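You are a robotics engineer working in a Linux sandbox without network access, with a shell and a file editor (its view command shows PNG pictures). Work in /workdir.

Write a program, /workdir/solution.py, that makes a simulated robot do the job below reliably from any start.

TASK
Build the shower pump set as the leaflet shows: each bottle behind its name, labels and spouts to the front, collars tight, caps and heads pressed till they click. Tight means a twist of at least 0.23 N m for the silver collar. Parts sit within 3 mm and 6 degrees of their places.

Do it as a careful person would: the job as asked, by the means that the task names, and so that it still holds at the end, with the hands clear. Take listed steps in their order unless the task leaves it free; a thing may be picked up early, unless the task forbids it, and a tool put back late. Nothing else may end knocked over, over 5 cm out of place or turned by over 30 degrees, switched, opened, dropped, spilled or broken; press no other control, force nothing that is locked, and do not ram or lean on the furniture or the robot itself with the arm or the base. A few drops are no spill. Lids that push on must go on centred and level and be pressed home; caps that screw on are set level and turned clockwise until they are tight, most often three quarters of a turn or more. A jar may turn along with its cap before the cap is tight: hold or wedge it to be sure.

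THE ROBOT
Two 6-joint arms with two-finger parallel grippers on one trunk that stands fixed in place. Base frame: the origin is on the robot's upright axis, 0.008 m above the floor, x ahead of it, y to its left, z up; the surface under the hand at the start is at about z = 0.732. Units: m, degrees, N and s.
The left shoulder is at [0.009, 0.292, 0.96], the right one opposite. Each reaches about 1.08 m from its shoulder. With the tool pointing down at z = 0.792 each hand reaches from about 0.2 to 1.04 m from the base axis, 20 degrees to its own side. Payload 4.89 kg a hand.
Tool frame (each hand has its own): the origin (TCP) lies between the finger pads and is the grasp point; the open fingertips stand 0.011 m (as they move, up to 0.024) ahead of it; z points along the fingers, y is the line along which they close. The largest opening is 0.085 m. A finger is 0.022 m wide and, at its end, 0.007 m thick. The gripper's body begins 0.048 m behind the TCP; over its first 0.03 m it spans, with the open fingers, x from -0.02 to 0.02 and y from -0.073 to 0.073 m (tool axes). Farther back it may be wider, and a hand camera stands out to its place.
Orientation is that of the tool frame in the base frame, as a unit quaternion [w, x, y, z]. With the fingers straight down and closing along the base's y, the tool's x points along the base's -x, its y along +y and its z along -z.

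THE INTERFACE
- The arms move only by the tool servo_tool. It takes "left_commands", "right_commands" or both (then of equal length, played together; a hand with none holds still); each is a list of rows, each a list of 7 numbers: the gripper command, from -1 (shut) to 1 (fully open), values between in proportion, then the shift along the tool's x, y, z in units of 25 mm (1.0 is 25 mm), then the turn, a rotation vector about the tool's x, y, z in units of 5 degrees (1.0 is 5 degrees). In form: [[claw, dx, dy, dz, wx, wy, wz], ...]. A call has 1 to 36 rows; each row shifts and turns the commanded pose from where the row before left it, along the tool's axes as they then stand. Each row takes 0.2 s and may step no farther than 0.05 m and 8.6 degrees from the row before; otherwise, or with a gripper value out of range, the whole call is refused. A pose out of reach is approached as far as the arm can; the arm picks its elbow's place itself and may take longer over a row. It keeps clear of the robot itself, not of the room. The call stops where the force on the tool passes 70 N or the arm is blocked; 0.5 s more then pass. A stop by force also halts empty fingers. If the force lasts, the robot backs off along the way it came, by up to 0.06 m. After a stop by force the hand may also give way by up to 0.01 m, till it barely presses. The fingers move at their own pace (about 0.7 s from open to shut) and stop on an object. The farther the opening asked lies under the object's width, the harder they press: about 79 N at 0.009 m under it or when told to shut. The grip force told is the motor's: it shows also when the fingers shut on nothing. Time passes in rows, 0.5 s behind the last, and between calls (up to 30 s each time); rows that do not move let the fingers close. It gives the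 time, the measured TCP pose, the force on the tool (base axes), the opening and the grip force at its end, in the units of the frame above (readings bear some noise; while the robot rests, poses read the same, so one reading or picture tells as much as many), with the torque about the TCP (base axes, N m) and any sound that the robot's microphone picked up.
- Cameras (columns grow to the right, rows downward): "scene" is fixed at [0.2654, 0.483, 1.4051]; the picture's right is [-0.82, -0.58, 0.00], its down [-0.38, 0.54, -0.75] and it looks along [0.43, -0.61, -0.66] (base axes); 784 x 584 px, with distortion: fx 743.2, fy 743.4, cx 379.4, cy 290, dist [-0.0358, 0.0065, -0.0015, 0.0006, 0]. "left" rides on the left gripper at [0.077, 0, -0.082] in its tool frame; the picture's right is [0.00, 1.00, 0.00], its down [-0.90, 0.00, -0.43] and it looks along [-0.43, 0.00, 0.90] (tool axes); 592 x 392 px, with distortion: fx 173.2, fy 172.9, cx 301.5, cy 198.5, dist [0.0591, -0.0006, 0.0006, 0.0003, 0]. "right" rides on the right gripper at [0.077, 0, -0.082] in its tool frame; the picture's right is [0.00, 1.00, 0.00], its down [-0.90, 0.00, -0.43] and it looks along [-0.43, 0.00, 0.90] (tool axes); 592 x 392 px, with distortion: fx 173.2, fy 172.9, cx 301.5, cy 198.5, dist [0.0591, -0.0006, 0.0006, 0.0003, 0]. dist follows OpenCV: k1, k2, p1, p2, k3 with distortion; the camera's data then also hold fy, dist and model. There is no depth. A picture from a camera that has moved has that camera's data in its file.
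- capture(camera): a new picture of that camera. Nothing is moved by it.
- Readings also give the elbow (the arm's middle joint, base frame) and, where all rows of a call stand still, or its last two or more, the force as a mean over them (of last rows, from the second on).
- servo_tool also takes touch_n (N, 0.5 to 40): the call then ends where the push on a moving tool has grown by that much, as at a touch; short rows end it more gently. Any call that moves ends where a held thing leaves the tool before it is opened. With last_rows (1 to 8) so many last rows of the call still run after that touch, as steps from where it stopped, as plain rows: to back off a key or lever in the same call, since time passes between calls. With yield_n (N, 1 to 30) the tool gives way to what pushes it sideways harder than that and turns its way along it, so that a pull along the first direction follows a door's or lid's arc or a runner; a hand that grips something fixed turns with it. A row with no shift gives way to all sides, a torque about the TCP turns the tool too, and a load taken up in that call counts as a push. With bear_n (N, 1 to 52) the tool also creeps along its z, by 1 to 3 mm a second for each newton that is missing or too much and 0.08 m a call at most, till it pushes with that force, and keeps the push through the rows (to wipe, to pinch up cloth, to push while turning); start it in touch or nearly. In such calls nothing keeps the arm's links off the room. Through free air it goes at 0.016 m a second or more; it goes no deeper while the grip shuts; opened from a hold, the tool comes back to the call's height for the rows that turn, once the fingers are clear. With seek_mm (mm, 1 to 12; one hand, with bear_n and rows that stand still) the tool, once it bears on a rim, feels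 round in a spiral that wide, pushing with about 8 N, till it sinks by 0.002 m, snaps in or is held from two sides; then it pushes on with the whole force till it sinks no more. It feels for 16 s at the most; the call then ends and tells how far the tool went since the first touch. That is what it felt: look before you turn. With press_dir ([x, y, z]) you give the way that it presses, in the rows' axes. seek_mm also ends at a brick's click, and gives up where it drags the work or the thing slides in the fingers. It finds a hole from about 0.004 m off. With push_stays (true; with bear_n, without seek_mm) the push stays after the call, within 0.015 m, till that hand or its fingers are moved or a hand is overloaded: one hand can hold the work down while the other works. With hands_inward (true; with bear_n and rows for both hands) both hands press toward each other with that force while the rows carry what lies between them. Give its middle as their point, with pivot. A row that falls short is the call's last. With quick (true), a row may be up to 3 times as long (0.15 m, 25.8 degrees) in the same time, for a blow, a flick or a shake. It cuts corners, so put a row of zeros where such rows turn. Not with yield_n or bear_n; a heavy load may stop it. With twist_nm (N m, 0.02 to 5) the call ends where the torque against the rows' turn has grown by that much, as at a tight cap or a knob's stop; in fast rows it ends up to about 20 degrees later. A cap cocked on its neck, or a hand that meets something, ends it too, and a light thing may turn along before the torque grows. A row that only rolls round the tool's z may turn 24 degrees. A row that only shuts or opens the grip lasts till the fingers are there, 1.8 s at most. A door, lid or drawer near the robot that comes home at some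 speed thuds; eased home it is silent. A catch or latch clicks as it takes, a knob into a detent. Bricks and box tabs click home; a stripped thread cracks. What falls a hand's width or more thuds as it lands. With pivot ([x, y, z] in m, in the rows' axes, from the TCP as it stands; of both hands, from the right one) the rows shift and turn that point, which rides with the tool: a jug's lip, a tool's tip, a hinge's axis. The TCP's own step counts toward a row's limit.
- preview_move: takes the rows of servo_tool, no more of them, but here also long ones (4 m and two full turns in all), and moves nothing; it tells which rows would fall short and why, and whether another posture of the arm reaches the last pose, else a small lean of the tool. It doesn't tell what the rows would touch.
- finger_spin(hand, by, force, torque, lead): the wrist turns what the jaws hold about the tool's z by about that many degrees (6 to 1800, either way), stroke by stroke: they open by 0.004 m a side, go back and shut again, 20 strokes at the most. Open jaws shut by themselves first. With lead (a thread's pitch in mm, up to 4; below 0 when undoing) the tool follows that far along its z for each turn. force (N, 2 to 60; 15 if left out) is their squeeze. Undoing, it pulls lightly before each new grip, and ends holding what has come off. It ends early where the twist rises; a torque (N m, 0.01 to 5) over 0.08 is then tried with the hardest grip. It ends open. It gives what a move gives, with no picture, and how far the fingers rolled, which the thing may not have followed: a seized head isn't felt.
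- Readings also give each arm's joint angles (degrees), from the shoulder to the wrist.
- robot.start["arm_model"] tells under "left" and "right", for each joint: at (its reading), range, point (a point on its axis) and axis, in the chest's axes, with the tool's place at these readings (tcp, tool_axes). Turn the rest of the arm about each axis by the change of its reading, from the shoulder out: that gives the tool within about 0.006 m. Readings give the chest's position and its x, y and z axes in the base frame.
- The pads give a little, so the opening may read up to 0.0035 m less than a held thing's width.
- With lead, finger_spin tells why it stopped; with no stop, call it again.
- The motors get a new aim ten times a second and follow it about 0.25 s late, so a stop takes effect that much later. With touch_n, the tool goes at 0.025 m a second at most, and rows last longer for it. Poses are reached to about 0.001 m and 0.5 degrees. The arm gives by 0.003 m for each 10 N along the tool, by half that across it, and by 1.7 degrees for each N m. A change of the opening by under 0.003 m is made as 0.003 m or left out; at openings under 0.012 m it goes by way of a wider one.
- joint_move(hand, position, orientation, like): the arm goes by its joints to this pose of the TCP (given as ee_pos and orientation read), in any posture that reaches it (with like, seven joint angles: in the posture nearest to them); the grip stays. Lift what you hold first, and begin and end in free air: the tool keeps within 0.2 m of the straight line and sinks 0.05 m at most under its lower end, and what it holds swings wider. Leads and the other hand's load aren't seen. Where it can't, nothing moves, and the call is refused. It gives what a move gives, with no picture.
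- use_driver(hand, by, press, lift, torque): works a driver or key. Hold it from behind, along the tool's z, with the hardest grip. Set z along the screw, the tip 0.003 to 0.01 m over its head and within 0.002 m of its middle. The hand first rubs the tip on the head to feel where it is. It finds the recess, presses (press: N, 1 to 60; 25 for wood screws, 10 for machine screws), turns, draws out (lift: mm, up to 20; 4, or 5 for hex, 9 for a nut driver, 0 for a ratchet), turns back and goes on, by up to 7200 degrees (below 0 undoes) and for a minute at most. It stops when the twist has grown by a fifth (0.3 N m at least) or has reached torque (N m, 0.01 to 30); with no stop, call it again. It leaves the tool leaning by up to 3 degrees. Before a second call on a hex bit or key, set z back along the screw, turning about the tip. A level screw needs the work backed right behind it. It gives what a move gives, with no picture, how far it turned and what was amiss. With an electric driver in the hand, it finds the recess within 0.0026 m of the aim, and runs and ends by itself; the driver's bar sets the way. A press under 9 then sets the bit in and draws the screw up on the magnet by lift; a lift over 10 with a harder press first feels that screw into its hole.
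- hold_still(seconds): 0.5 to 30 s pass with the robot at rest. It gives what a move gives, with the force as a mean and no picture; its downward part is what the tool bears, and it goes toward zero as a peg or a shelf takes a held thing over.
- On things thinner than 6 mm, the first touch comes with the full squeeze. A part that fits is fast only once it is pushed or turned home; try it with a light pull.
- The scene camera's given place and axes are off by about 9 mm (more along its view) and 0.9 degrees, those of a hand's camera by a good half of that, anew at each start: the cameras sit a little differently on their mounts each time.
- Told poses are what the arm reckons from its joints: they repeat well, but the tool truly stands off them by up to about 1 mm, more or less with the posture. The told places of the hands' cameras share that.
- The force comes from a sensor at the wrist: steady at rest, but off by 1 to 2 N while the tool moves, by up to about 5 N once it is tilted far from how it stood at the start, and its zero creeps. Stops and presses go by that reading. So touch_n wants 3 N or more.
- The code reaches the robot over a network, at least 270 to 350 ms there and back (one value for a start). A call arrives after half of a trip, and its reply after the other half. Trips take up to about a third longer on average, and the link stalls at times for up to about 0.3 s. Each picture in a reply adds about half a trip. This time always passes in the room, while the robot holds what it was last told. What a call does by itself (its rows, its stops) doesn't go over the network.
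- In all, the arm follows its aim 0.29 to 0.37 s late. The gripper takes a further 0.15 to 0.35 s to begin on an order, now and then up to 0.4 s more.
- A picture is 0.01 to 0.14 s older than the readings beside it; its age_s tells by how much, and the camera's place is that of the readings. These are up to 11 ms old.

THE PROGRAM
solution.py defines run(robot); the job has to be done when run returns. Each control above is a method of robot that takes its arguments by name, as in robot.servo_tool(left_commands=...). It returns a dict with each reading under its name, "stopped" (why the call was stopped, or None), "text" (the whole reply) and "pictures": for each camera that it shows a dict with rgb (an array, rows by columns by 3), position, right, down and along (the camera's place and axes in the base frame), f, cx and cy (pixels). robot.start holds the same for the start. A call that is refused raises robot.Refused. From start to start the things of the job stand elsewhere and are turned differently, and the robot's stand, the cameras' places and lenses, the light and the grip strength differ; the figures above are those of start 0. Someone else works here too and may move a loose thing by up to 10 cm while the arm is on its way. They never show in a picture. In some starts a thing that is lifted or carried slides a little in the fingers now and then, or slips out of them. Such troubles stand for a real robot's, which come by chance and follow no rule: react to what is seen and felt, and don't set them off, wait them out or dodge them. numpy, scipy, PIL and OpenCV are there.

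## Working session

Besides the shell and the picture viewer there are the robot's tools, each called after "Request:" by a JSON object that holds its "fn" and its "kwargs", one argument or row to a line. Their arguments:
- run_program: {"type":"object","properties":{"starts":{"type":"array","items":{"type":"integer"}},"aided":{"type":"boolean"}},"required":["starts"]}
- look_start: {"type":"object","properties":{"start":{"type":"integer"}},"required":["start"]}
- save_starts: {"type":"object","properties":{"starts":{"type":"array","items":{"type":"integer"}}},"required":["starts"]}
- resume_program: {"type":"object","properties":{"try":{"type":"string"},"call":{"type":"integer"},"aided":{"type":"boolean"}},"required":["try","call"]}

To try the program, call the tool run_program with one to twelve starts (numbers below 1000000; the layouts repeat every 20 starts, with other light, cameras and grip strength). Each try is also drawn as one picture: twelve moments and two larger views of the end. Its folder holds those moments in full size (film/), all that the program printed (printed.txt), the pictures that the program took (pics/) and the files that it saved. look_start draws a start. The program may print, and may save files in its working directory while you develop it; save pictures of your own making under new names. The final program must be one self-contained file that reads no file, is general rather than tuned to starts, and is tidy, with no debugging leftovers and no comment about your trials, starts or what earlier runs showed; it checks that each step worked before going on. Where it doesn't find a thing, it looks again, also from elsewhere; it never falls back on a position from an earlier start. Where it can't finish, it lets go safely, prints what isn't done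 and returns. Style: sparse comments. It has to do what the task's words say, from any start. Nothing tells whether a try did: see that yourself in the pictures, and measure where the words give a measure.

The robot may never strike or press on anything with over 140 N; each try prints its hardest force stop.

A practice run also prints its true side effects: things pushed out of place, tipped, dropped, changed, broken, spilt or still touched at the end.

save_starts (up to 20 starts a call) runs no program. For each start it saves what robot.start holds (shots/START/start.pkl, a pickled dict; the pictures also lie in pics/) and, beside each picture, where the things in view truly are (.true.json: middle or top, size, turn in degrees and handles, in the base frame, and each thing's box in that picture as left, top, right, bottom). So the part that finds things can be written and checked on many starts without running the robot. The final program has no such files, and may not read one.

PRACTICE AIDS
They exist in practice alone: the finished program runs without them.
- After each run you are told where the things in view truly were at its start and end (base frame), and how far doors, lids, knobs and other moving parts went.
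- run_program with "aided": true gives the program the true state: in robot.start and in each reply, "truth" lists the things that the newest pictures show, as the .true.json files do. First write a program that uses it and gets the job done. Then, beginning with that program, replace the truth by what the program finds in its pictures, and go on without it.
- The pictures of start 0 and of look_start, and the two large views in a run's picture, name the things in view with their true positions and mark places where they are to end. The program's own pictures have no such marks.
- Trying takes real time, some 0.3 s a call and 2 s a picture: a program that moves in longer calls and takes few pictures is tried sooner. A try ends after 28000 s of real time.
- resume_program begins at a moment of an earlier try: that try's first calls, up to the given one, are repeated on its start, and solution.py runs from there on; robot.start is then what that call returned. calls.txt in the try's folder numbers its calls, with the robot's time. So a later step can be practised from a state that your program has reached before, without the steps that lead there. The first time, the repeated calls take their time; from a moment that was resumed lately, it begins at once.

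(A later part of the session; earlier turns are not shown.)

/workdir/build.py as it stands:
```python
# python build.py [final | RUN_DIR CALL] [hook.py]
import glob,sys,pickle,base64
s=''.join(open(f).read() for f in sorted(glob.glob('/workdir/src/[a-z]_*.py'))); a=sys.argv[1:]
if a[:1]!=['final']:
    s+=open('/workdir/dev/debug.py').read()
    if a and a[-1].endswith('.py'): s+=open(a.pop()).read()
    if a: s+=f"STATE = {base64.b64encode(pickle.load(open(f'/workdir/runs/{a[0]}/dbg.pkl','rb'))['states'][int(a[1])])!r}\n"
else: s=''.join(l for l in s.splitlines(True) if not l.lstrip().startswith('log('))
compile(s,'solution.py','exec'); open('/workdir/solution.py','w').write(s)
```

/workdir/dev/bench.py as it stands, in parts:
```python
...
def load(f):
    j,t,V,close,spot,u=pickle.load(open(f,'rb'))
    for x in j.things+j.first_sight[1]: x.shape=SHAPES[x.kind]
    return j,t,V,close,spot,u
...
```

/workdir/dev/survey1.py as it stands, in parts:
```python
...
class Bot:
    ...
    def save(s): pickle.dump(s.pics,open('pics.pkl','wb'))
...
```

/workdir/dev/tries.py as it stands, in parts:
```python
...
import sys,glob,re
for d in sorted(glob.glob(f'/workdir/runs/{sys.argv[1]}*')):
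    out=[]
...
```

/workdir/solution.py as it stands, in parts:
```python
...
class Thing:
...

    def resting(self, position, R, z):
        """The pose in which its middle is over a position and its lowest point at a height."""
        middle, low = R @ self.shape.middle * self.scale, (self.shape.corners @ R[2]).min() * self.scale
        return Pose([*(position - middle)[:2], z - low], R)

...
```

Request:
{"fn": "run_program", "kwargs": {
  "starts": [184,185,186,187,188,189,190,191,192,193,194,195]
}}

```text
start 184: the program ran to its end; ended at 1373 s after 540 calls; force stops 0; side effects: none; picture: runs/050_start184/film.png
truly, at the start (base frame, m): pump stand middle [0.746, -0.074, 0.807], turned -89.0 degrees; black drip tray middle [0.545, -0.105, 0.744], turned -33.0 degrees; drip grate middle [0.493, -0.279, 0.748], turned 19.0 degrees; shampoo refill bottle middle [0.813, 0.315, 0.801], turned -70.0 degrees; white pump middle [0.811, -0.271, 0.831], turned -94.0 degrees; conditioner refill bottle middle [0.825, 0.109, 0.801], turned -107.0 degrees; white pump middle [0.807, -0.319, 0.831], turned -94.0 degrees; body wash refill bottle middle [0.806, 0.233, 0.801], turned -114.0 degrees; white pump middle [0.803, -0.366, 0.831], turned -94.0 degrees; bamboo top plate middle [0.543, 0.231, 0.741], turned -92.0 degrees; silver collar middle [0.752, 0.103, 0.744], turned -111.0 degrees; black pump head middle [0.694, -0.25, 0.746], turned 111.0 degrees; silver collar middle [0.608, 0.039, 0.744], turned -120.0 degrees; black pump head middle [0.667, -0.299, 0.746], turned -94.0 degrees; silver collar middle [0.655, 0.107, 0.744], turned 82.0 degrees; black pump head middle [0.634, -0.367, 0.746], turned 152.0 degrees
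truly, at the end (base frame, m): pump stand middle [0.485, -0.144, 0.807], turned -89.0 degrees; black drip tray middle [0.447, -0.145, 0.759], turned 92.0 degrees; drip grate middle [0.447, -0.145, 0.767], turned 92.0 degrees; shampoo refill bottle middle [0.52, -0.077, 0.816], turned -90.0 degrees; white pump middle [0.52, -0.077, 0.844], turned 150.0 degrees; conditioner refill bottle middle [0.522, -0.143, 0.816], turned -89.0 degrees; white pump middle [0.522, -0.143, 0.844], turned 139.0 degrees; body wash refill bottle middle [0.524, -0.209, 0.816], turned -89.0 degrees; white pump middle [0.524, -0.208, 0.844], turned 140.0 degrees; bamboo top plate middle [0.522, -0.144, 0.862], turned -89.0 degrees; silver collar middle [0.524, -0.209, 0.88], turned -71.0 degrees; black pump head middle [0.505, -0.209, 0.922], turned -89.0 degrees; silver collar middle [0.52, -0.077, 0.88], turned -100.0 degrees; black pump head middle [0.503, -0.143, 0.923], turned -89.0 degrees; silver collar middle [0.522, -0.143, 0.88], turned 79.0 degrees; black pump head middle [0.502, -0.078, 0.923], turned -88.0 degrees
Trying again: the part slipped out.
Trying again: the part slipped out.
Trying again: the part slipped out.

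start 185: the program ran to its end; ended at 1025 s after 434 calls; force stops 0; side effects: none; picture: runs/050_start185/film.png
truly, at the start (base frame, m): pump stand middle [0.743, -0.001, 0.8], turned -85.0 degrees; black drip tray middle [0.537, 0.039, 0.743], turned 35.0 degrees; drip grate middle [0.863, -0.009, 0.746], turned 105.0 degrees; shampoo refill bottle middle [0.825, 0.261, 0.795], turned -82.0 degrees; white pump middle [0.858, -0.218, 0.822], turned -101.0 degrees; conditioner refill bottle middle [0.841, 0.171, 0.795], turned -60.0 degrees; white pump middle [0.849, -0.261, 0.822], turned -101.0 degrees; body wash refill bottle middle [0.74, 0.294, 0.795], turned -100.0 degrees; white pump middle [0.841, -0.304, 0.822], turned -101.0 degrees; bamboo top plate middle [0.511, 0.261, 0.739], turned 74.0 degrees; silver collar middle [0.753, 0.208, 0.742], turned 136.0 degrees; black pump head middle [0.642, -0.187, 0.744], turned -85.0 degrees; silver collar middle [0.671, 0.189, 0.742], turned -114.0 degrees; black pump head middle [0.725, -0.207, 0.744], turned -31.0 degrees; silver collar middle [0.656, 0.317, 0.742], turned -75.0 degrees; black pump head middle [0.743, -0.309, 0.744], turned -65.0 degrees
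truly, at the end (base frame, m): pump stand middle [0.694, 0.006, 0.8], turned -85.0 degrees; black drip tray middle [0.66, 0.003, 0.756], turned 95.0 degrees; drip grate middle [0.661, 0.002, 0.764], turned -85.0 degrees; shampoo refill bottle middle [0.721, 0.068, 0.808], turned -85.0 degrees; white pump middle [0.721, 0.068, 0.834], turned -150.0 degrees; conditioner refill bottle middle [0.727, 0.009, 0.808], turned -85.0 degrees; white pump middle [0.733, -0.051, 0.834], turned 22.0 degrees; body wash refill bottle middle [0.733, -0.052, 0.808], turned -85.0 degrees; white pump middle [0.727, 0.009, 0.834], turned -174.0 degrees; bamboo top plate middle [0.727, 0.008, 0.85], turned 96.0 degrees; silver collar middle [0.721, 0.068, 0.867], turned 48.0 degrees; black pump head middle [0.704, 0.067, 0.906], turned -84.0 degrees; silver collar middle [0.727, 0.009, 0.867], turned 123.0 degrees; black pump head middle [0.71, 0.007, 0.906], turned -84.0 degrees; silver collar middle [0.733, -0.052, 0.867], turned -134.0 degrees; black pump head middle [0.716, -0.053, 0.906], turned -85.0 degrees

start 186: the program ran to its end; ended at 1257 s after 476 calls; force stops 0; side effects: none; picture: runs/050_start186/film.png
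truly, at the start (base frame, m): pump stand middle [0.796, -0.121, 0.82], turned 179.0 degrees; black drip tray middle [0.591, -0.103, 0.759], turned 101.0 degrees; drip grate middle [0.59, -0.319, 0.762], turned -63.0 degrees; shampoo refill bottle middle [0.886, 0.315, 0.814], turned -56.0 degrees; white pump middle [0.802, -0.298, 0.843], turned -98.0 degrees; conditioner refill bottle middle [0.906, 0.076, 0.814], turned -111.0 degrees; white pump middle [0.796, -0.345, 0.843], turned -98.0 degrees; body wash refill bottle middle [0.914, 0.19, 0.814], turned -79.0 degrees; white pump middle [0.789, -0.391, 0.843], turned -98.0 degrees; bamboo top plate middle [0.616, 0.222, 0.755], turned -106.0 degrees; silver collar middle [0.817, 0.001, 0.758], turned 155.0 degrees; black pump head middle [0.733, -0.226, 0.76], turned -97.0 degrees; silver collar middle [0.722, 0.186, 0.758], turned -107.0 degrees; black pump head middle [0.708, -0.289, 0.76], turned -94.0 degrees; silver collar middle [0.784, 0.157, 0.758], turned 154.0 degrees; black pump head middle [0.704, -0.345, 0.76], turned -94.0 degrees
truly, at the end (base frame, m): pump stand middle [0.62, -0.055, 0.82], turned 179.0 degrees; black drip tray middle [0.621, -0.017, 0.773], turned -1.0 degrees; drip grate middle [0.62, -0.018, 0.781], turned -1.0 degrees; shampoo refill bottle middle [0.684, -0.091, 0.829], turned 179.0 degrees; white pump middle [0.683, -0.091, 0.856], turned 84.0 degrees; conditioner refill bottle middle [0.619, -0.09, 0.829], turned 178.0 degrees; white pump middle [0.619, -0.09, 0.856], turned 88.0 degrees; body wash refill bottle middle [0.555, -0.089, 0.829], turned 179.0 degrees; white pump middle [0.556, -0.09, 0.856], turned 28.0 degrees; bamboo top plate middle [0.62, -0.09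, 0.873], turned 179.0 degrees; silver collar middle [0.684, -0.091, 0.891], turned -141.0 degrees; black pump head middle [0.556, -0.071, 0.932], turned 178.0 degrees; silver collar middle [0.619, -0.09, 0.891], turned 74.0 degrees; black pump head middle [0.684, -0.073, 0.933], turned 178.0 degrees; silver collar middle [0.555, -0.089, 0.891], turned -20.0 degrees; black pump head middle [0.619, -0.072, 0.933], turned 179.0 degrees
Trying again: the head has moved.

start 187: the program ran to its end; ended at 1069 s after 451 calls; force stops 0; side effects: none; picture: runs/050_start187/film.png
truly, at the start (base frame, m): pump stand middle [0.85, -0.064, 0.804], turned -165.0 degrees; black drip tray middle [0.664, -0.062, 0.747], turned -95.0 degrees; drip grate middle [0.551, -0.083, 0.75], turned -59.0 degrees; shampoo refill bottle middle [0.933, 0.248, 0.798], turned -123.0 degrees; white pump middle [0.84, -0.329, 0.825], turned -96.0 degrees; conditioner refill bottle middle [0.812, 0.084, 0.798], turned 138.0 degrees; white pump middle [0.835, -0.372, 0.825], turned -96.0 degrees; body wash refill bottle middle [0.894, 0.126, 0.798], turned 18.0 degrees; white pump middle [0.831, -0.415, 0.825], turned -96.0 degrees; bamboo top plate middle [0.545, 0.16, 0.744], turned 127.0 degrees; silver collar middle [0.722, 0.087, 0.746], turned -90.0 degrees; black pump head middle [0.686, -0.253, 0.748], turned -95.0 degrees; silver collar middle [0.713, 0.155, 0.746], turned -122.0 degrees; black pump head middle [0.687, -0.207, 0.748], turned -76.0 degrees; silver collar middle [0.755, 0.256, 0.746], turned -59.0 degrees; black pump head middle [0.664, -0.31, 0.748], turned -64.0 degrees
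truly, at the end (base frame, m): pump stand middle [0.649, -0.055, 0.804], turned -165.0 degrees; black drip tray middle [0.641, -0.022, 0.76], turned -165.0 degrees; drip grate middle [0.641, -0.02, 0.768], turned -165.0 degrees; shampoo refill bottle middle [0.716, -0.071, 0.812], turned -165.0 degrees; white pump middle [0.716, -0.072, 0.837], turned 107.0 degrees; conditioner refill bottle middle [0.658, -0.087, 0.812], turned -165.0 degrees; white pump middle [0.658, -0.087, 0.837], turned -107.0 degrees; body wash refill bottle middle [0.601, -0.102, 0.812], turned -165.0 degrees; white pump middle [0.6, -0.102, 0.837], turned 102.0 degrees; bamboo top plate middle [0.658, -0.086, 0.853], turned 15.0 degrees; silver collar middle [0.716, -0.071, 0.869], turned -152.0 degrees; black pump head middle [0.596, -0.086, 0.909], turned -166.0 degrees; silver collar middle [0.658, -0.087, 0.869], turned -153.0 degrees; black pump head middle [0.653, -0.071, 0.908], turned -165.0 degrees; silver collar middle [0.601, -0.102, 0.869], turned 58.0 degrees; black pump head middle [0.712, -0.055, 0.908], turned -166.0 degrees

start 188: the program ran to its end; ended at 1117 s after 504 calls; force stops 0; side effects: none; picture: runs/050_start188/film.png
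truly, at the start (base frame, m): pump stand middle [0.74, -0.079, 0.795], turned -97.0 degrees; black drip tray middle [0.55, -0.096, 0.739], turned 18.0 degrees; drip grate middle [0.42, -0.229, 0.742], turned 2.0 degrees; shampoo refill bottle middle [0.799, 0.263, 0.79], turned -80.0 degrees; white pump middle [0.747, -0.274, 0.817], turned -96.0 degrees; conditioner refill bottle middle [0.747, 0.084, 0.79], turned -6.0 degrees; white pump middle [0.742, -0.317, 0.817], turned -96.0 degrees; body wash refill bottle middle [0.83, 0.186, 0.79], turned 166.0 degrees; white pump middle [0.738, -0.36, 0.817], turned -96.0 degrees; bamboo top plate middle [0.604, 0.149, 0.735], turned -102.0 degrees; silver collar middle [0.681, 0.089, 0.738], turned -84.0 degrees; black pump head middle [0.573, -0.195, 0.74], turned -124.0 degrees; silver collar middle [0.769, 0.186, 0.738], turned -27.0 degrees; black pump head middle [0.65, -0.245, 0.74], turned -57.0 degrees; silver collar middle [0.694, 0.218, 0.738], turned 57.0 degrees; black pump head middle [0.63, -0.378, 0.74], turned -176.0 degrees
truly, at the end (base frame, m): pump stand middle [0.439, 0.005, 0.795], turned -97.0 degrees; black drip tray middle [0.405, 0.01, 0.752], turned 83.0 degrees; drip grate middle [0.406, 0.009, 0.759], turned -97.0 degrees; shampoo refill bottle middle [0.479, 0.06, 0.803], turned -97.0 degrees; white pump middle [0.479, 0.06, 0.828], turned 173.0 degrees; conditioner refill bottle middle [0.472, 0.002, 0.803], turned -97.0 degrees; white pump middle [0.472, 0.002, 0.828], turned 171.0 degrees; body wash refill bottle middle [0.465, -0.057, 0.803], turned -98.0 degrees; white pump middle [0.465, -0.057, 0.828], turned 138.0 degrees; bamboo top plate middle [0.471, 0.001, 0.845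], turned -97.0 degrees; silver collar middle [0.479, 0.06, 0.861], turned 68.0 degrees; black pump head middle [0.463, 0.062, 0.899], turned -98.0 degrees; silver collar middle [0.465, -0.057, 0.861], turned 125.0 degrees; black pump head middle [0.448, -0.055, 0.899], turned -97.0 degrees; silver collar middle [0.472, 0.002, 0.861], turned -151.0 degrees; black pump head middle [0.455, 0.004, 0.899], turned -96.0 degrees

start 189: the program ran to its end; ended at 1077 s after 430 calls; force stops 0; side effects: none; picture: runs/050_start189/film.png
truly, at the start (base frame, m): pump stand middle [0.697, -0.04, 0.807], turned -137.0 degrees; black drip tray middle [0.497, -0.081, 0.752], turned -79.0 degrees; drip grate middle [0.419, -0.268, 0.755], turned -35.0 degrees; shampoo refill bottle middle [0.679, 0.336, 0.802], turned -178.0 degrees; white pump middle [0.769, -0.249, 0.828], turned -66.0 degrees; conditioner refill bottle middle [0.777, 0.152, 0.802], turned -69.0 degrees; white pump middle [0.786, -0.288, 0.828], turned -66.0 degrees; body wash refill bottle middle [0.695, 0.248, 0.802], turned -90.0 degrees; white pump middle [0.803, -0.326, 0.828], turned -66.0 degrees; bamboo top plate middle [0.433, 0.191, 0.748], turned -151.0 degrees; silver collar middle [0.522, 0.066, 0.751], turned -75.0 degrees; black pump head middle [0.582, -0.226, 0.753], turned -117.0 degrees; silver collar middle [0.677, 0.122, 0.751], turned -71.0 degrees; black pump head middle [0.669, -0.286, 0.753], turned -91.0 degrees; silver collar middle [0.631, 0.215, 0.751], turned -110.0 degrees; black pump head middle [0.676, -0.349, 0.753], turned -135.0 degrees
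truly, at the end (base frame, m): pump stand middle [0.698, -0.04, 0.807], turned -137.0 degrees; black drip tray middle [0.675, -0.015, 0.765], turned 43.0 degrees; drip grate middle [0.674, -0.016, 0.772], turned 43.0 degrees; shampoo refill bottle middle [0.762, -0.022, 0.815], turned -137.0 degrees; white pump middle [0.762, -0.023, 0.839], turned 120.0 degrees; conditioner refill bottle middle [0.719, -0.062, 0.815], turned -138.0 degrees; white pump middle [0.72, -0.062, 0.839], turned 131.0 degrees; body wash refill bottle middle [0.677, -0.101, 0.815], turned -137.0 degrees; white pump middle [0.677, -0.102, 0.839], turned 111.0 degrees; bamboo top plate middle [0.719, -0.063, 0.855], turned 43.0 degrees; silver collar middle [0.719, -0.062, 0.871], turned -43.0 degrees; black pump head middle [0.75, -0.011, 0.909], turned -137.0 degrees; silver collar middle [0.762, -0.022, 0.871], turned -10.0 degrees; black pump head middle [0.666, -0.09, 0.909], turned -137.0 degrees; silver collar middle [0.677, -0.101, 0.871], turned -16.0 degrees; black pump head middle [0.708, -0.05, 0.909], turned -137.0 degrees

start 190: the program ran to its end; ended at 983 s after 426 calls; force stops 0; side effects: none; picture: runs/050_start190/film.png
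truly, at the start (base frame, m): pump stand middle [0.837, -0.095, 0.816], turned -74.0 degrees; black drip tray middle [0.566, -0.099, 0.758], turned 154.0 degrees; drip grate middle [0.642, -0.281, 0.761], turned 81.0 degrees; shampoo refill bottle middle [0.88, 0.29, 0.81], turned -107.0 degrees; white pump middle [0.847, -0.311, 0.838], turned -87.0 degrees; conditioner refill bottle middle [0.855, 0.107, 0.81], turned -98.0 degrees; white pump middle [0.85, -0.355, 0.838], turned -87.0 degrees; body wash refill bottle middle [0.82, 0.19, 0.81], turned -108.0 degrees; white pump middle [0.853, -0.399, 0.838], turned -87.0 degrees; bamboo top plate middle [0.575, 0.118, 0.754], turned -21.0 degrees; silver collar middle [0.699, 0.001, 0.757], turned 67.0 degrees; black pump head middle [0.751, -0.268, 0.759], turned -92.0 degrees; silver collar middle [0.748, 0.13, 0.757], turned -87.0 degrees; black pump head middle [0.76, -0.318, 0.759], turned -89.0 degrees; silver collar middle [0.778, 0.255, 0.757], turned -80.0 degrees; black pump head middle [0.744, -0.392, 0.759], turned -73.0 degrees
truly, at the end (base frame, m): pump stand middle [0.576, -0.1, 0.816], turned -74.0 degrees; black drip tray middle [0.542, -0.11, 0.771], turned 106.0 degrees; drip grate middle [0.542, -0.11, 0.779], turned 106.0 degrees; shampoo refill bottle middle [0.591, -0.031, 0.824], turned -73.0 degrees; white pump middle [0.625, -0.15, 0.85], turned -43.0 degrees; conditioner refill bottle middle [0.608, -0.091, 0.824], turned -74.0 degrees; white pump middle [0.591, -0.031, 0.85], turned -159.0 degrees; body wash refill bottle middle [0.626, -0.15, 0.824], turned -74.0 degrees; white pump middle [0.608, -0.091, 0.85], turned -44.0 degrees; bamboo top plate middle [0.608, -0.09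, 0.867], turned 106.0 degrees; silver collar middle [0.591, -0.031, 0.884], turned 173.0 degrees; black pump head middle [0.591, -0.096, 0.924], turned -74.0 degrees; silver collar middle [0.608, -0.091, 0.883], turned 82.0 degrees; black pump head middle [0.609, -0.155, 0.923], turned -74.0 degrees; silver collar middle [0.626, -0.15, 0.883], turned 56.0 degrees; black pump head middle [0.574, -0.036, 0.923], turned -75.0 degrees
Trying again: the collar has moved.

start 191: the program ran to its end; ended at 992 s after 421 calls; force stops 0; side effects: none; picture: runs/050_start191/film.png
truly, at the start (base frame, m): pump stand middle [0.666, 0.028, 0.813], turned -87.0 degrees; black drip tray middle [0.793, 0.013, 0.754], turned -97.0 degrees; drip grate middle [0.47, -0.286, 0.758], turned 51.0 degrees; shampoo refill bottle middle [0.794, 0.416, 0.808], turned -58.0 degrees; white pump middle [0.729, -0.177, 0.836], turned -72.0 degrees; conditioner refill bottle middle [0.762, 0.248, 0.808], turned -61.0 degrees; white pump middle [0.743, -0.22, 0.836], turned -72.0 degrees; body wash refill bottle middle [0.683, 0.345, 0.808], turned -34.0 degrees; white pump middle [0.756, -0.263, 0.836], turned -72.0 degrees; bamboo top plate middle [0.405, 0.303, 0.751], turned 50.0 degrees; silver collar middle [0.665, 0.245, 0.754], turned -94.0 degrees; black pump head middle [0.492, -0.072, 0.756], turned -103.0 degrees; silver collar middle [0.549, 0.243, 0.754], turned -65.0 degrees; black pump head middle [0.623, -0.186, 0.756], turned -68.0 degrees; silver collar middle [0.58, 0.322, 0.754], turned -99.0 degrees; black pump head middle [0.528, -0.128, 0.756], turned -67.0 degrees
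truly, at the end (base frame, m): pump stand middle [0.666, 0.028, 0.813], turned -87.0 degrees; black drip tray middle [0.63, 0.025, 0.768], turned -87.0 degrees; drip grate middle [0.63, 0.025, 0.776], turned 93.0 degrees; shampoo refill bottle middle [0.695, 0.092, 0.822], turned -87.0 degrees; white pump middle [0.695, 0.093, 0.848], turned 143.0 degrees; conditioner refill bottle middle [0.7, 0.03, 0.822], turned -87.0 degrees; white pump middle [0.699, 0.03, 0.848], turned -179.0 degrees; body wash refill bottle middle [0.704, -0.032, 0.822], turned -87.0 degrees; white pump middle [0.704, -0.032, 0.848], turned 63.0 degrees; bamboo top plate middle [0.7, 0.03, 0.865], turned 94.0 degrees; silver collar middle [0.695, 0.092, 0.882], turned 174.0 degrees; black pump head middle [0.678, 0.091, 0.922], turned -86.0 degrees; silver collar middle [0.7, 0.03, 0.882], turned -158.0 degrees; black pump head middle [0.686, -0.033, 0.922], turned -87.0 degrees; silver collar middle [0.704, -0.032, 0.882], turned 173.0 degrees; black pump head middle [0.682, 0.029, 0.922], turned -86.0 degrees

start 192: the program ran to its end; ended at 1460 s after 625 calls; force stops 1, the hardest at 70 N; side effects: none; picture: runs/050_start192/film.png
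truly, at the start (base frame, m): pump stand middle [0.766, -0.197, 0.802], turned 75.0 degrees; black drip tray middle [0.554, -0.218, 0.745], turned 53.0 degrees; drip grate middle [0.422, -0.416, 0.748], turned 41.0 degrees; shampoo refill bottle middle [0.85, 0.079, 0.796], turned -102.0 degrees; white pump middle [0.762, -0.417, 0.823], turned -111.0 degrees; conditioner refill bottle middle [0.743, -0.015, 0.796], turned -119.0 degrees; white pump middle [0.746, -0.457, 0.823], turned -111.0 degrees; body wash refill bottle middle [0.779, 0.076, 0.796], turned -104.0 degrees; white pump middle [0.73, -0.498, 0.823], turned -111.0 degrees; bamboo top plate middle [0.513, 0.166, 0.742], turned -109.0 degrees; silver collar middle [0.665, -0.048, 0.745], turned -62.0 degrees; black pump head middle [0.565, -0.344, 0.747], turned -82.0 degrees; silver collar middle [0.657, 0.028, 0.745], turned -98.0 degrees; black pump head middle [0.645, -0.387, 0.747], turned -93.0 degrees; silver collar middle [0.65, 0.132, 0.745], turned 14.0 degrees; black pump head middle [0.615, -0.474, 0.747], turned -81.0 degrees
truly, at the end (base frame, m): pump stand middle [0.516, -0.162, 0.802], turned 75.0 degrees; black drip tray middle [0.55, -0.171, 0.759], turned 75.0 degrees; drip grate middle [0.549, -0.171, 0.766], turned -105.0 degrees; shampoo refill bottle middle [0.468, -0.211, 0.81], turned 75.0 degrees; white pump middle [0.469, -0.211, 0.835], turned -49.0 degrees; conditioner refill bottle middle [0.484, -0.154, 0.81], turned 75.0 degrees; white pump middle [0.484, -0.154, 0.835], turned -48.0 degrees; body wash refill bottle middle [0.501, -0.097, 0.81], turned 75.0 degrees; white pump middle [0.5, -0.097, 0.835], turned -49.0 degrees; bamboo top plate middle [0.485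, -0.154, 0.851], turned 75.0 degrees; silver collar middle [0.468, -0.211, 0.868], turned -180.0 degrees; black pump head middle [0.485, -0.215, 0.906], turned 75.0 degrees; silver collar middle [0.484, -0.154, 0.868], turned 129.0 degrees; black pump head middle [0.5, -0.158, 0.906], turned 75.0 degrees; silver collar middle [0.501, -0.097, 0.868], turned 167.0 degrees; black pump head middle [0.517, -0.101, 0.906], turned 75.0 degrees
Trying again: stopped in row 3 (left hand): the force on the tool passed its limit at 70 N (the readings are from after the stop); the commanded pose is now the measured one.

start 193: the program ran to its end; ended at 1306 s after 522 calls; force stops 0; side effects: none; picture: runs/050_start193/film.png
truly, at the start (base frame, m): pump stand middle [0.746, -0.137, 0.8], turned -84.0 degrees; black drip tray middle [0.909, -0.163, 0.745], turned 90.0 degrees; drip grate middle [0.568, -0.389, 0.748], turned -169.0 degrees; shampoo refill bottle middle [0.864, 0.2, 0.795], turned -109.0 degrees; white pump middle [0.886, -0.34, 0.822], turned -103.0 degrees; conditioner refill bottle middle [0.773, 0.058, 0.795], turned -86.0 degrees; white pump middle [0.877, -0.381, 0.822], turned -103.0 degrees; body wash refill bottle middle [0.885, 0.004, 0.795], turned -78.0 degrees; white pump middle [0.867, -0.422, 0.822], turned -103.0 degrees; bamboo top plate middle [0.521, -0.04, 0.742], turned 72.0 degrees; silver collar middle [0.709, 0.046, 0.744], turned 30.0 degrees; black pump head middle [0.687, -0.301, 0.746], turned -125.0 degrees; silver collar middle [0.622, 0.051, 0.744], turned -81.0 degrees; black pump head middle [0.717, -0.368, 0.746], turned 94.0 degrees; silver collar middle [0.589, 0.115, 0.744], turned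 -62.0 degrees; black pump head middle [0.765, -0.314, 0.746], turned -82.0 degrees
truly, at the end (base frame, m): pump stand middle [0.455, 0.214, 0.8], turned -99.0 degrees; black drip tray middle [0.422, 0.22, 0.758], turned 81.0 degrees; drip grate middle [0.422, 0.218, 0.765], turned 81.0 degrees; shampoo refill bottle middle [0.495, 0.266, 0.808], turned -99.0 degrees; white pump middle [0.476, 0.151, 0.833], turned 112.0 degrees; conditioner refill bottle middle [0.486, 0.209, 0.808], turned -99.0 degrees; white pump middle [0.495, 0.266, 0.833], turned -169.0 degrees; body wash refill bottle middle [0.476, 0.151, 0.808], turned -99.0 degrees; white pump middle [0.486, 0.209, 0.833], turned 171.0 degrees; bamboo top plate middle [0.486, 0.209, 0.849], turned 81.0 degrees; silver collar middle [0.476, 0.151, 0.865], turned 138.0 degrees; black pump head middle [0.479, 0.269, 0.902], turned -100.0 degrees; silver collar middle [0.486, 0.209, 0.865], turned -122.0 degrees; black pump head middle [0.46, 0.154, 0.903], turned -100.0 degrees; silver collar middle [0.495, 0.266, 0.865], turned -160.0 degrees; black pump head middle [0.469, 0.212, 0.902], turned -99.0 degrees
Trying again: the part slipped out.
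Trying again: the head has moved.

start 194: the program ran to its end; ended at 1276 s after 517 calls; force stops 0; side effects: none; picture: runs/050_start194/film.png
truly, at the start (base frame, m): pump stand middle [0.872, -0.098, 0.81], turned 63.0 degrees; black drip tray middle [0.603, -0.185, 0.755], turned 86.0 degrees; drip grate middle [0.6, -0.387, 0.758], turned 77.0 degrees; shampoo refill bottle middle [0.968, 0.242, 0.805], turned 109.0 degrees; white pump middle [0.844, -0.326, 0.831], turned -78.0 degrees; conditioner refill bottle middle [0.844, 0.088, 0.805], turned -85.0 degrees; white pump middle [0.852, -0.367, 0.831], turned -78.0 degrees; body wash refill bottle middle [0.842, 0.201, 0.805], turned -137.0 degrees; white pump middle [0.861, -0.409, 0.831], turned -78.0 degrees; bamboo top plate middle [0.658, 0.035, 0.752], turned -77.0 degrees; silver collar middle [0.781, 0.084, 0.755], turned -83.0 degrees; black pump head middle [0.686, -0.123, 0.756], turned -118.0 degrees; silver collar middle [0.714, 0.186, 0.755], turned -102.0 degrees; black pump head middle [0.682, -0.243, 0.756], turned -69.0 degrees; silver collar middle [0.773, 0.232, 0.755], turned -119.0 degrees; black pump head middle [0.712, -0.331, 0.756], turned -61.0 degrees
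truly, at the end (base frame, m): pump stand middle [0.531, -0.25, 0.81], turned 63.0 degrees; black drip tray middle [0.561, -0.265, 0.768], turned -117.0 degrees; drip grate middle [0.561, -0.265, 0.775], turned -117.0 degrees; shampoo refill bottle middle [0.477, -0.287, 0.818], turned 63.0 degrees; white pump middle [0.477, -0.287, 0.843], turned -29.0 degrees; conditioner refill bottle middle [0.504, -0.235, 0.818], turned 63.0 degrees; white pump middle [0.503, -0.235, 0.843], turned -24.0 degrees; body wash refill bottle middle [0.529, -0.184, 0.818], turned 63.0 degrees; white pump middle [0.529, -0.184, 0.843], turned 89.0 degrees; bamboo top plate middle [0.503, -0.236, 0.859], turned 63.0 degrees; silver collar middle [0.477, -0.287, 0.875], turned 55.0 degrees; black pump head middle [0.518, -0.242, 0.912], turned 63.0 degrees; silver collar middle [0.504, -0.235, 0.875], turned 121.0 degrees; black pump head middle [0.492, -0.294, 0.912], turned 64.0 degrees; silver collar middle [0.529, -0.184, 0.875], turned 89.0 degrees; black pump head middle [0.544, -0.192, 0.912], turned 63.0 degrees
Trying again: the tray has moved.

start 195: the program ran to its end; ended at 1233 s after 468 calls; force stops 0; side effects: none; picture: runs/050_start195/film.png
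truly, at the start (base frame, m): pump stand middle [0.795, -0.164, 0.81], turned 79.0 degrees; black drip tray middle [0.549, -0.074, 0.748], turned 163.0 degrees; drip grate middle [0.5, -0.246, 0.752], turned 35.0 degrees; shampoo refill bottle middle [0.828, 0.204, 0.804], turned 77.0 degrees; white pump middle [0.783, -0.356, 0.834], turned -92.0 degrees; conditioner refill bottle middle [0.846, 0.022, 0.804], turned -121.0 degrees; white pump middle [0.782, -0.403, 0.834], turned -92.0 degrees; body wash refill bottle middle [0.825, 0.107, 0.804], turned -66.0 degrees; white pump middle [0.78, -0.45, 0.834], turned -92.0 degrees; bamboo top plate middle [0.461, 0.122, 0.745], turned -139.0 degrees; silver collar middle [0.724, 0.043, 0.748], turned 175.0 degrees; black pump head middle [0.636, -0.199, 0.75], turned -44.0 degrees; silver collar middle [0.622, 0.044, 0.748], turned -98.0 degrees; black pump head middle [0.686, -0.342, 0.75], turned -74.0 degrees; silver collar middle [0.624, 0.112, 0.748], turned -95.0 degrees; black pump head middle [0.533, -0.426, 0.75], turned -61.0 degrees
truly, at the end (base frame, m): pump stand middle [0.516, -0.146, 0.81], turned 79.0 degrees; black drip tray middle [0.554, -0.153, 0.763], turned -101.0 degrees; drip grate middle [0.553, -0.153, 0.771], turned 79.0 degrees; shampoo refill bottle middle [0.469, -0.203, 0.819], turned 79.0 degrees; white pump middle [0.469, -0.203, 0.846], turned -13.0 degrees; conditioner refill bottle middle [0.482, -0.139, 0.819], turned 79.0 degrees; white pump middle [0.482, -0.138, 0.846], turned -4.0 degrees; body wash refill bottle middle [0.495, -0.075, 0.819], turned 79.0 degrees; white pump middle [0.494, -0.075, 0.846], turned -46.0 degrees; bamboo top plate middle [0.482, -0.138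, 0.864], turned 79.0 degrees; silver collar middle [0.495, -0.075, 0.882], turned -180.0 degrees; black pump head middle [0.487, -0.206, 0.924], turned 79.0 degrees; silver collar middle [0.469, -0.203, 0.882], turned 56.0 degrees; silver collar middle [0.482, -0.139, 0.882], turned 91.0 degrees; black pump head middle [0.5, -0.142, 0.924], turned 79.0 degrees; post cap middle [0.504, -0.026, 0.88], turned 43.0 degrees
```

```bash
cd /workdir && cp solution.py /tmp/solution_050.py && cat runs/050_start195/pics/$(ls runs/050_start195/pics | grep json | tail -1) | head -c 600; echo; cat > dev/ends.py <<'EOF'
# python dev/ends.py PREFIX "x,y,z;..." : the last hand picture and the last film frame round the stand
import sys,glob,json,cv2,numpy as np
from PIL import Image
tiles=[]
for d,p in zip(sorted(glob.glob(f'/workdir/runs/{sys.argv[1]}*')),sys.argv[2].split(';')):
    p=np.array(eval(p)); f=sorted(glob.glob(d+'/pics/*.png'),key=lambda f:int(f.split('/')[-1].split('_')[0]))[-1]
    c=json.load(open(f[:-3]+'json')); c=c.get('camera',c) if isinstance(c.get('camera'),dict) else c
    q=np.array([c['right'],c['down'],c['along']])@(p-c['position']); x,y=q[:2]/q[2]*c['f']+[c['cx'],c['cy']]
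    t=cv2.resize(cv2.getRectSubPix(np.array(Image.open(f).convert('RGB')),(300,240),(float(x),float(y))),(450,360),interpolation=cv2.INTER_CUBIC)
    cv2.putText(t,d[-3:],(5,22),0,.8,(255,0,0),2); tiles.append(t)
while len(tiles)%4: tiles.append(0*tiles[0])
Image.fromarray(np.vstack([np.hstack(tiles[i:i+4]) for i in range(0,len(tiles),4)])).save('/workdir/pics/ends.png')
EOF
python dev/ends.py 050 ".522,-.144,.862;.727,.008,.85;.62,-.09,.873;.658,-.086,.853;.471,.001,.845;.719,-.063,.855;.608,-.09,.867;.7,.03,.865;.485,-.154,.851;.486,.209,.849;.503,-.236,.859;.482,-.138,.864"; grep -n -i "stop\|force" runs/050_start192/calls.txt | head; cat runs/050_start192/printed.txt
```

```text
{"position": [0.5698, -0.1232, 1.0437], "right": [-0.5334, -0.8459, 0.0015], "down": [-0.6976, 0.4408, 0.5648], "along": [-0.4784, 0.3001, -0.8252], "f": 173.2, "cx": 301.5, "cy": 198.5, "fy": 172.9, "dist": [0.0591, -0.0006, 0.0006, 0.0003, 0], "model": "radial", "age_s": 0.017}
Trying again: stopped in row 3 (left hand): the force on the tool passed its limit at 70 N (the readings are from after the stop); the commanded pose is now the measured one.
```

View /workdir/pics/ends.png

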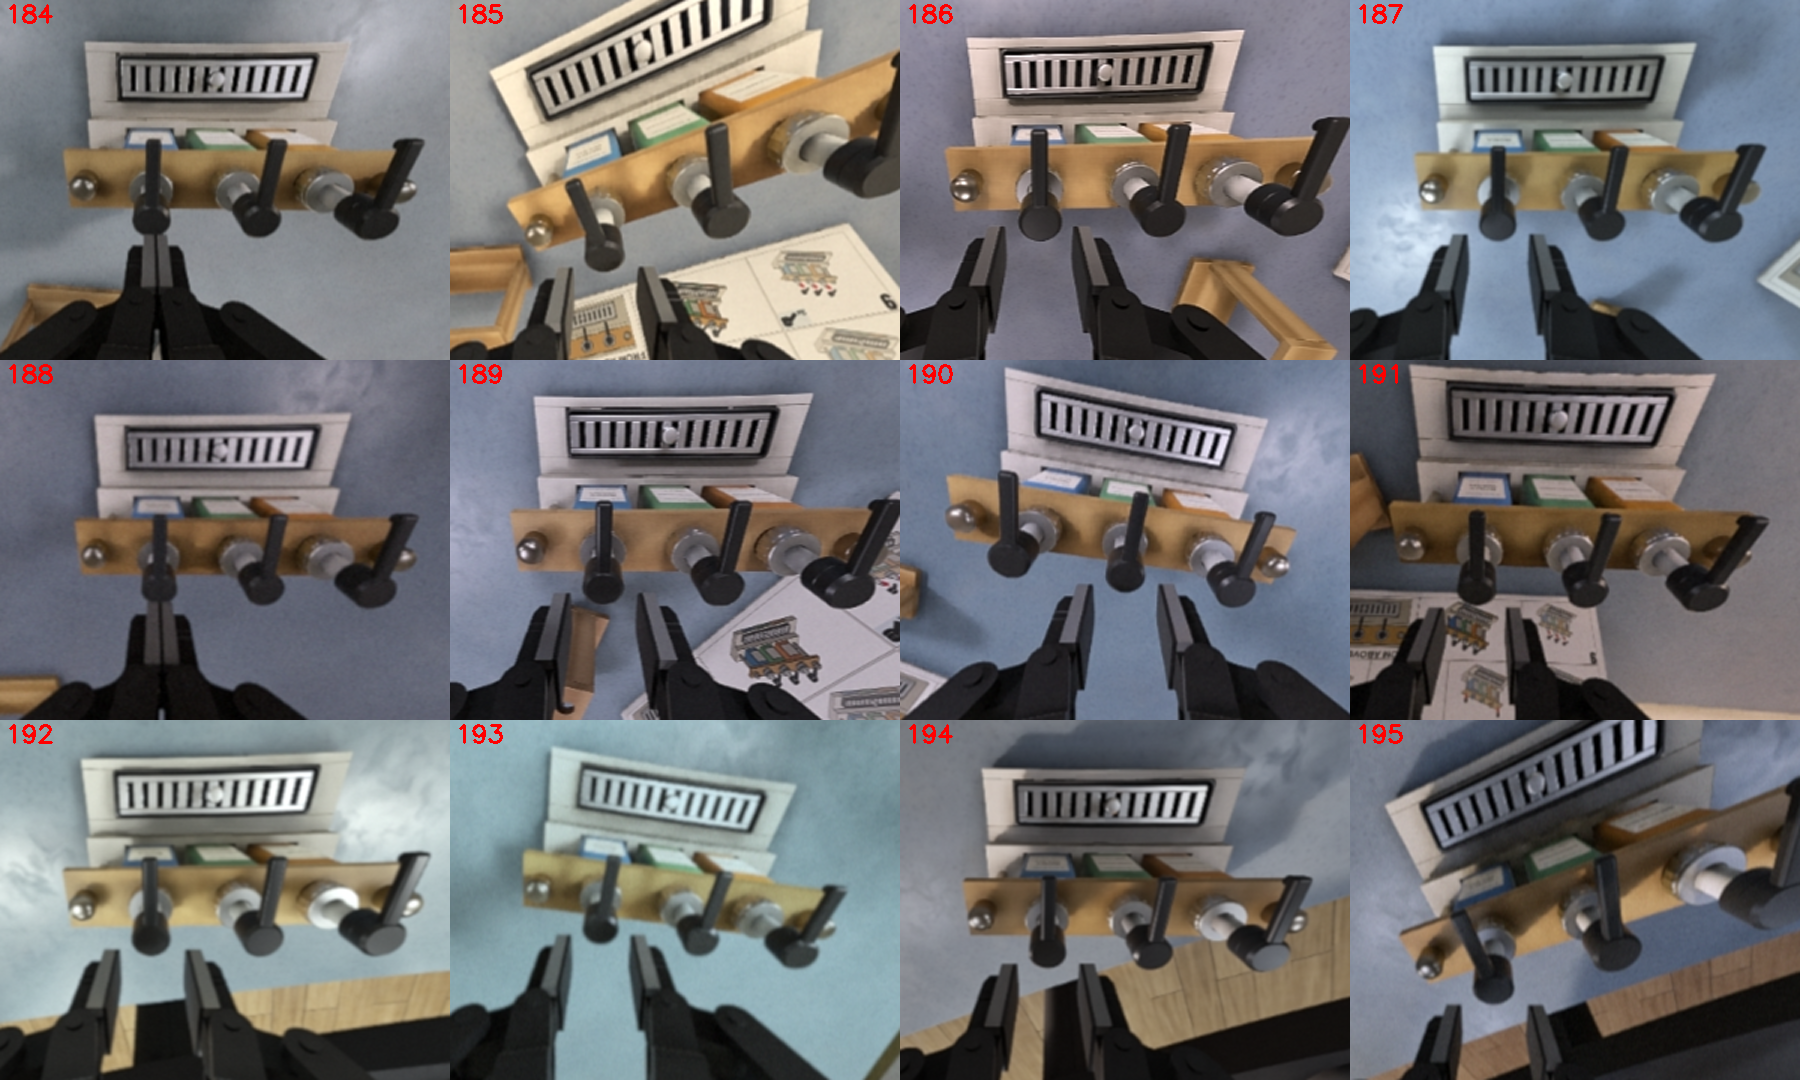

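View /workdir/runs/050_start192/film.png

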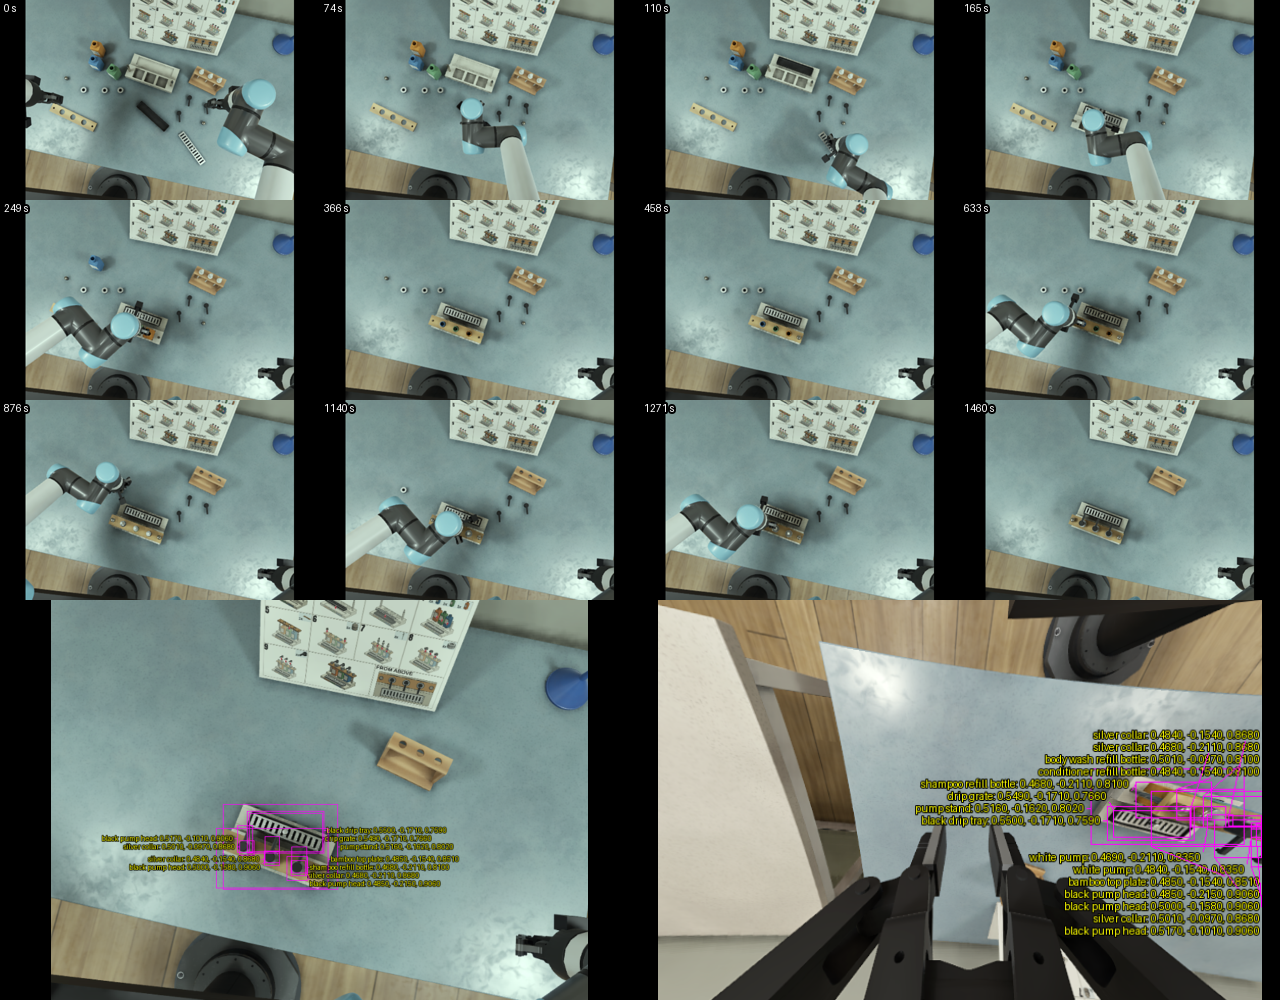

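```bash
cd /workdir && python - <<'EOF'
import glob,json,numpy as np
d='runs/050_start192'; T={int(l.split()[0]):float(l.split()[1]) for l in open(d+'/calls.txt') if l.split()[0].isdigit()}
caps=[int(l.split()[0]) for l in open(d+'/calls.txt') if 'capture' in l]
F=sorted(glob.glob(d+'/pics/*.json'),key=lambda f:int(f.split('/')[-1].split('_')[0])); F=[f for f in F if not f.split('/')[-1].startswith('000')]
print(len(caps),len(F))
for n,f in zip(caps,F):
    if 350<T[n]<760:
        c=json.load(open(f)); r,dn,a=(np.array(c[k]) for k in('right','down','along'))
        x=-.9*dn-.43*a; z=-.43*dn+.9*a; tcp=np.array(c['position'])-.077*x+.082*z
        print(n,T[n],f.split('/')[-1][:-5],(tcp*1e3).round(1),round(np.degrees(np.arctan2(r[1],r[0]))-90))
EOF
```

```text
114 114
140 358.1 167_left [ 482.8 -153.3  908.1] -104
144 378.0 172_right [ 543.8 -462.8  906.8] -134
147 385.3 175_right [ 544.2 -463.7  764.4] -134
151 402.2 180_right [ 456.7 -256.9  912.4] -209
153 404.2 182_right [ 457.7 -255.7  904.2] -209
169 429.4 199_right [ 456.9 -255.   906.9] -210
182 449.9 213_right [ 457.3 -255.2  924.6] -210
186 469.1 218_left [699.3 225.5 904. ] -1
189 476.2 221_left [699.9 226.2 763.6] -1
193 489.5 226_left [512.  -49.9 913.5] -194
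195 491.7 228_left [510.7 -51.  906.2] -195
206 508.9 239_left [509.1 -50.6 895.5] -194
221 531.1 255_left [512.2 -51.  891.2] -194
234 550.4 269_left [511.1 -53.5 887.1] -194
249 572.8 285_left [510.9 -52.  890.8] -194
264 595.6 300_left [511.7 -53.  887.1] -186
280 619.6 317_left [512.5 -54.7 886.6] -202
296 655.6 334_left [698.4 225.5 778.4] -2
303 670.6 342_left [699.5 227.  906.1] -76
306 677.7 345_left [699.8 227.3 764.2] -76
309 685.9 348_left [510.7 -52.4 912.8] -149
311 688.0 350_left [513.9 -52.1 904.3] -150
323 706.8 363_left [513.7 -52.5 909.7] -150
336 727.1 376_left [513.1 -52.3 922.9] -150
340 745.7 381_right [ 761.9 -418.2  937.1] -261
343 750.8 384_right [ 761.1 -416.5  889.2] -261
346 759.0 387_right [ 469.9 -213.4 1027.3] -195
```

```bash
cd /workdir && python - <<'EOF'
import cv2,numpy as np
from PIL import Image
d='runs/050_start192/pics/'; T=[]
for n in '221 226 228 239 255 269 285 317 334 348 350 363'.split():
    im=np.array(Image.open(f'{d}{n}_left.png').convert('RGB'))[170:290,235:365]
    t=cv2.resize(im,None,fx=3,fy=3,interpolation=cv2.INTER_CUBIC); cv2.putText(t,n,(5,22),0,.8,(255,0,0),2); T.append(t)
Image.fromarray(np.vstack([np.hstack(T[i:i+4]) for i in (0,4,8)])).save('pics/m.png')
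EOF
```

```text
(no output)
```

View /workdir/pics/m.png

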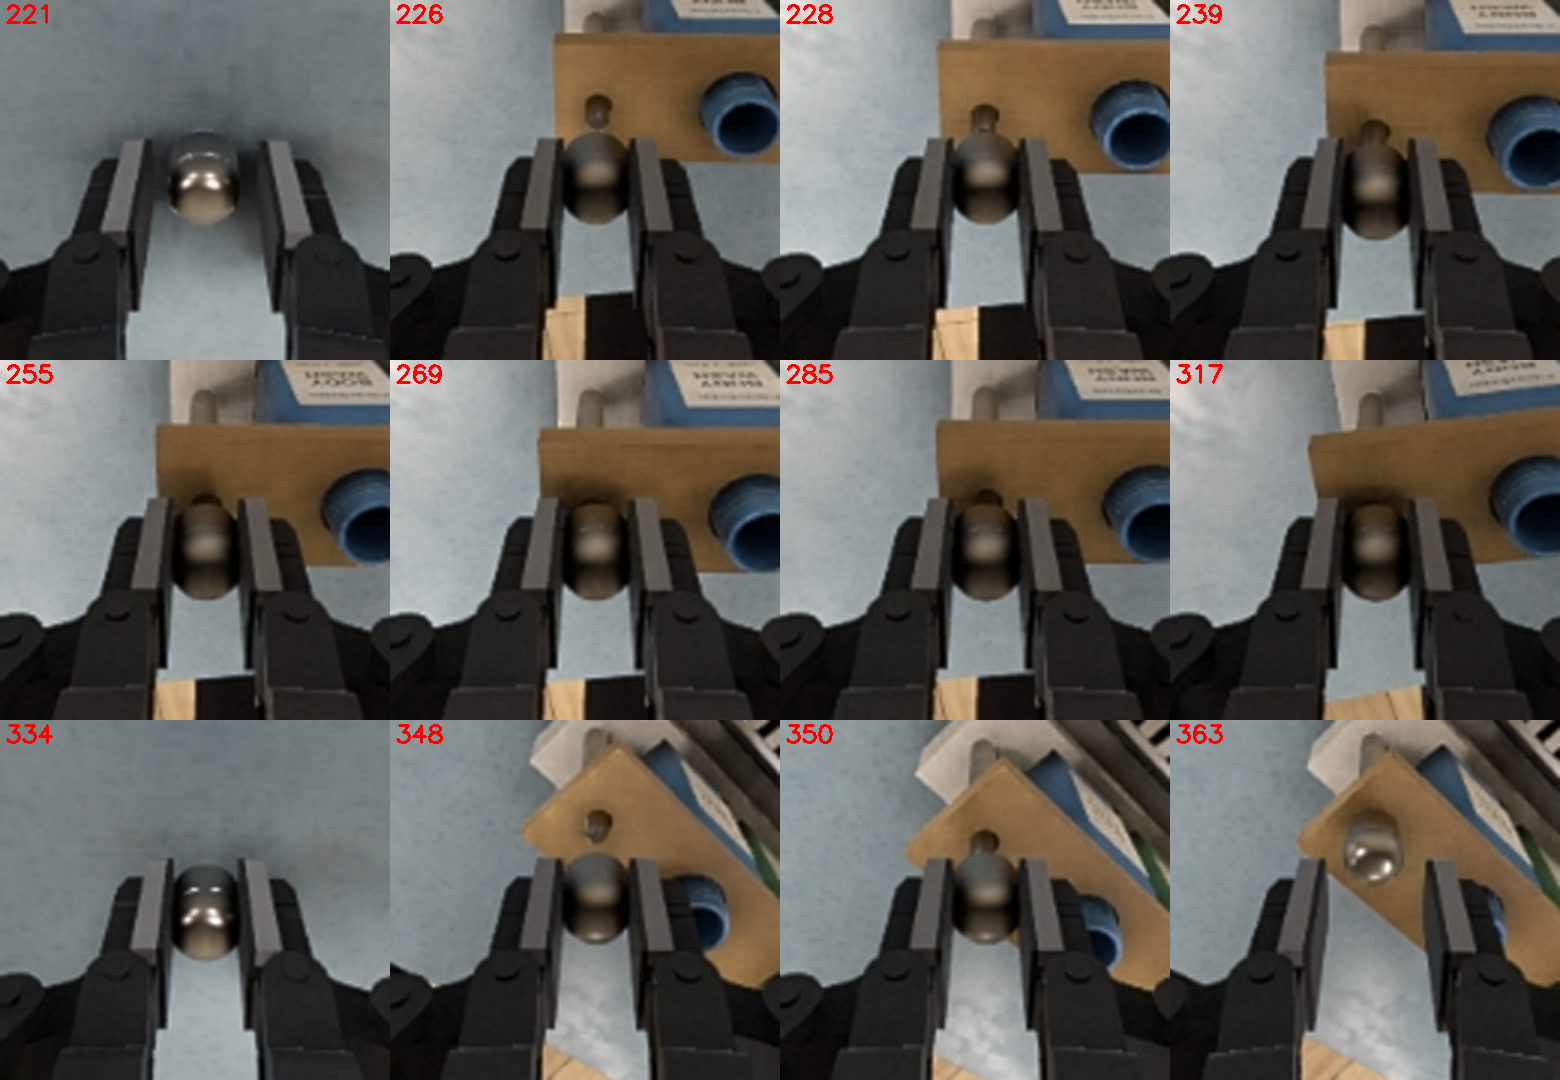

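```bash
cd /workdir && cat > dev/h_caps.py <<'EOF'
def HOOK(job):
    job.steps[:] = [s for s in job.steps if s[0] not in ('pump', 'collar', 'head')]; job.straighten = lambda *_: None
EOF
python build.py dev/h_caps.py; grep -h "PUSH cap" runs/04[129]_*/log.txt runs/028_*/log.txt | awk '{print $4}' | sort | uniq -c; for r in runs/04[129]_* runs/02[68]_*; do grep -A1 "PUSH cap.*False" $r/log.txt | grep -v "^--" | paste - - | cut -c1-60 | sed "s/^/${r: -3} /"; done
```

```text
      9 False
     88 True
151   PUSH cap 29 False	 release @145 left
152   PUSH cap 31 False	 release @236 left
169   PUSH cap 24 False	 release @198 left
171   PUSH cap 29 False	 release @231 left
172   PUSH cap 32 False	 release @207 left
175   PUSH cap 27 False	 release @176 right
175   PUSH cap 23 False	 release @209 left
180   PUSH cap 27 False	 release @231 right
123   PUSH cap 24 False	 release @250 left
138   PUSH cap 25 False	 release @201 left
```

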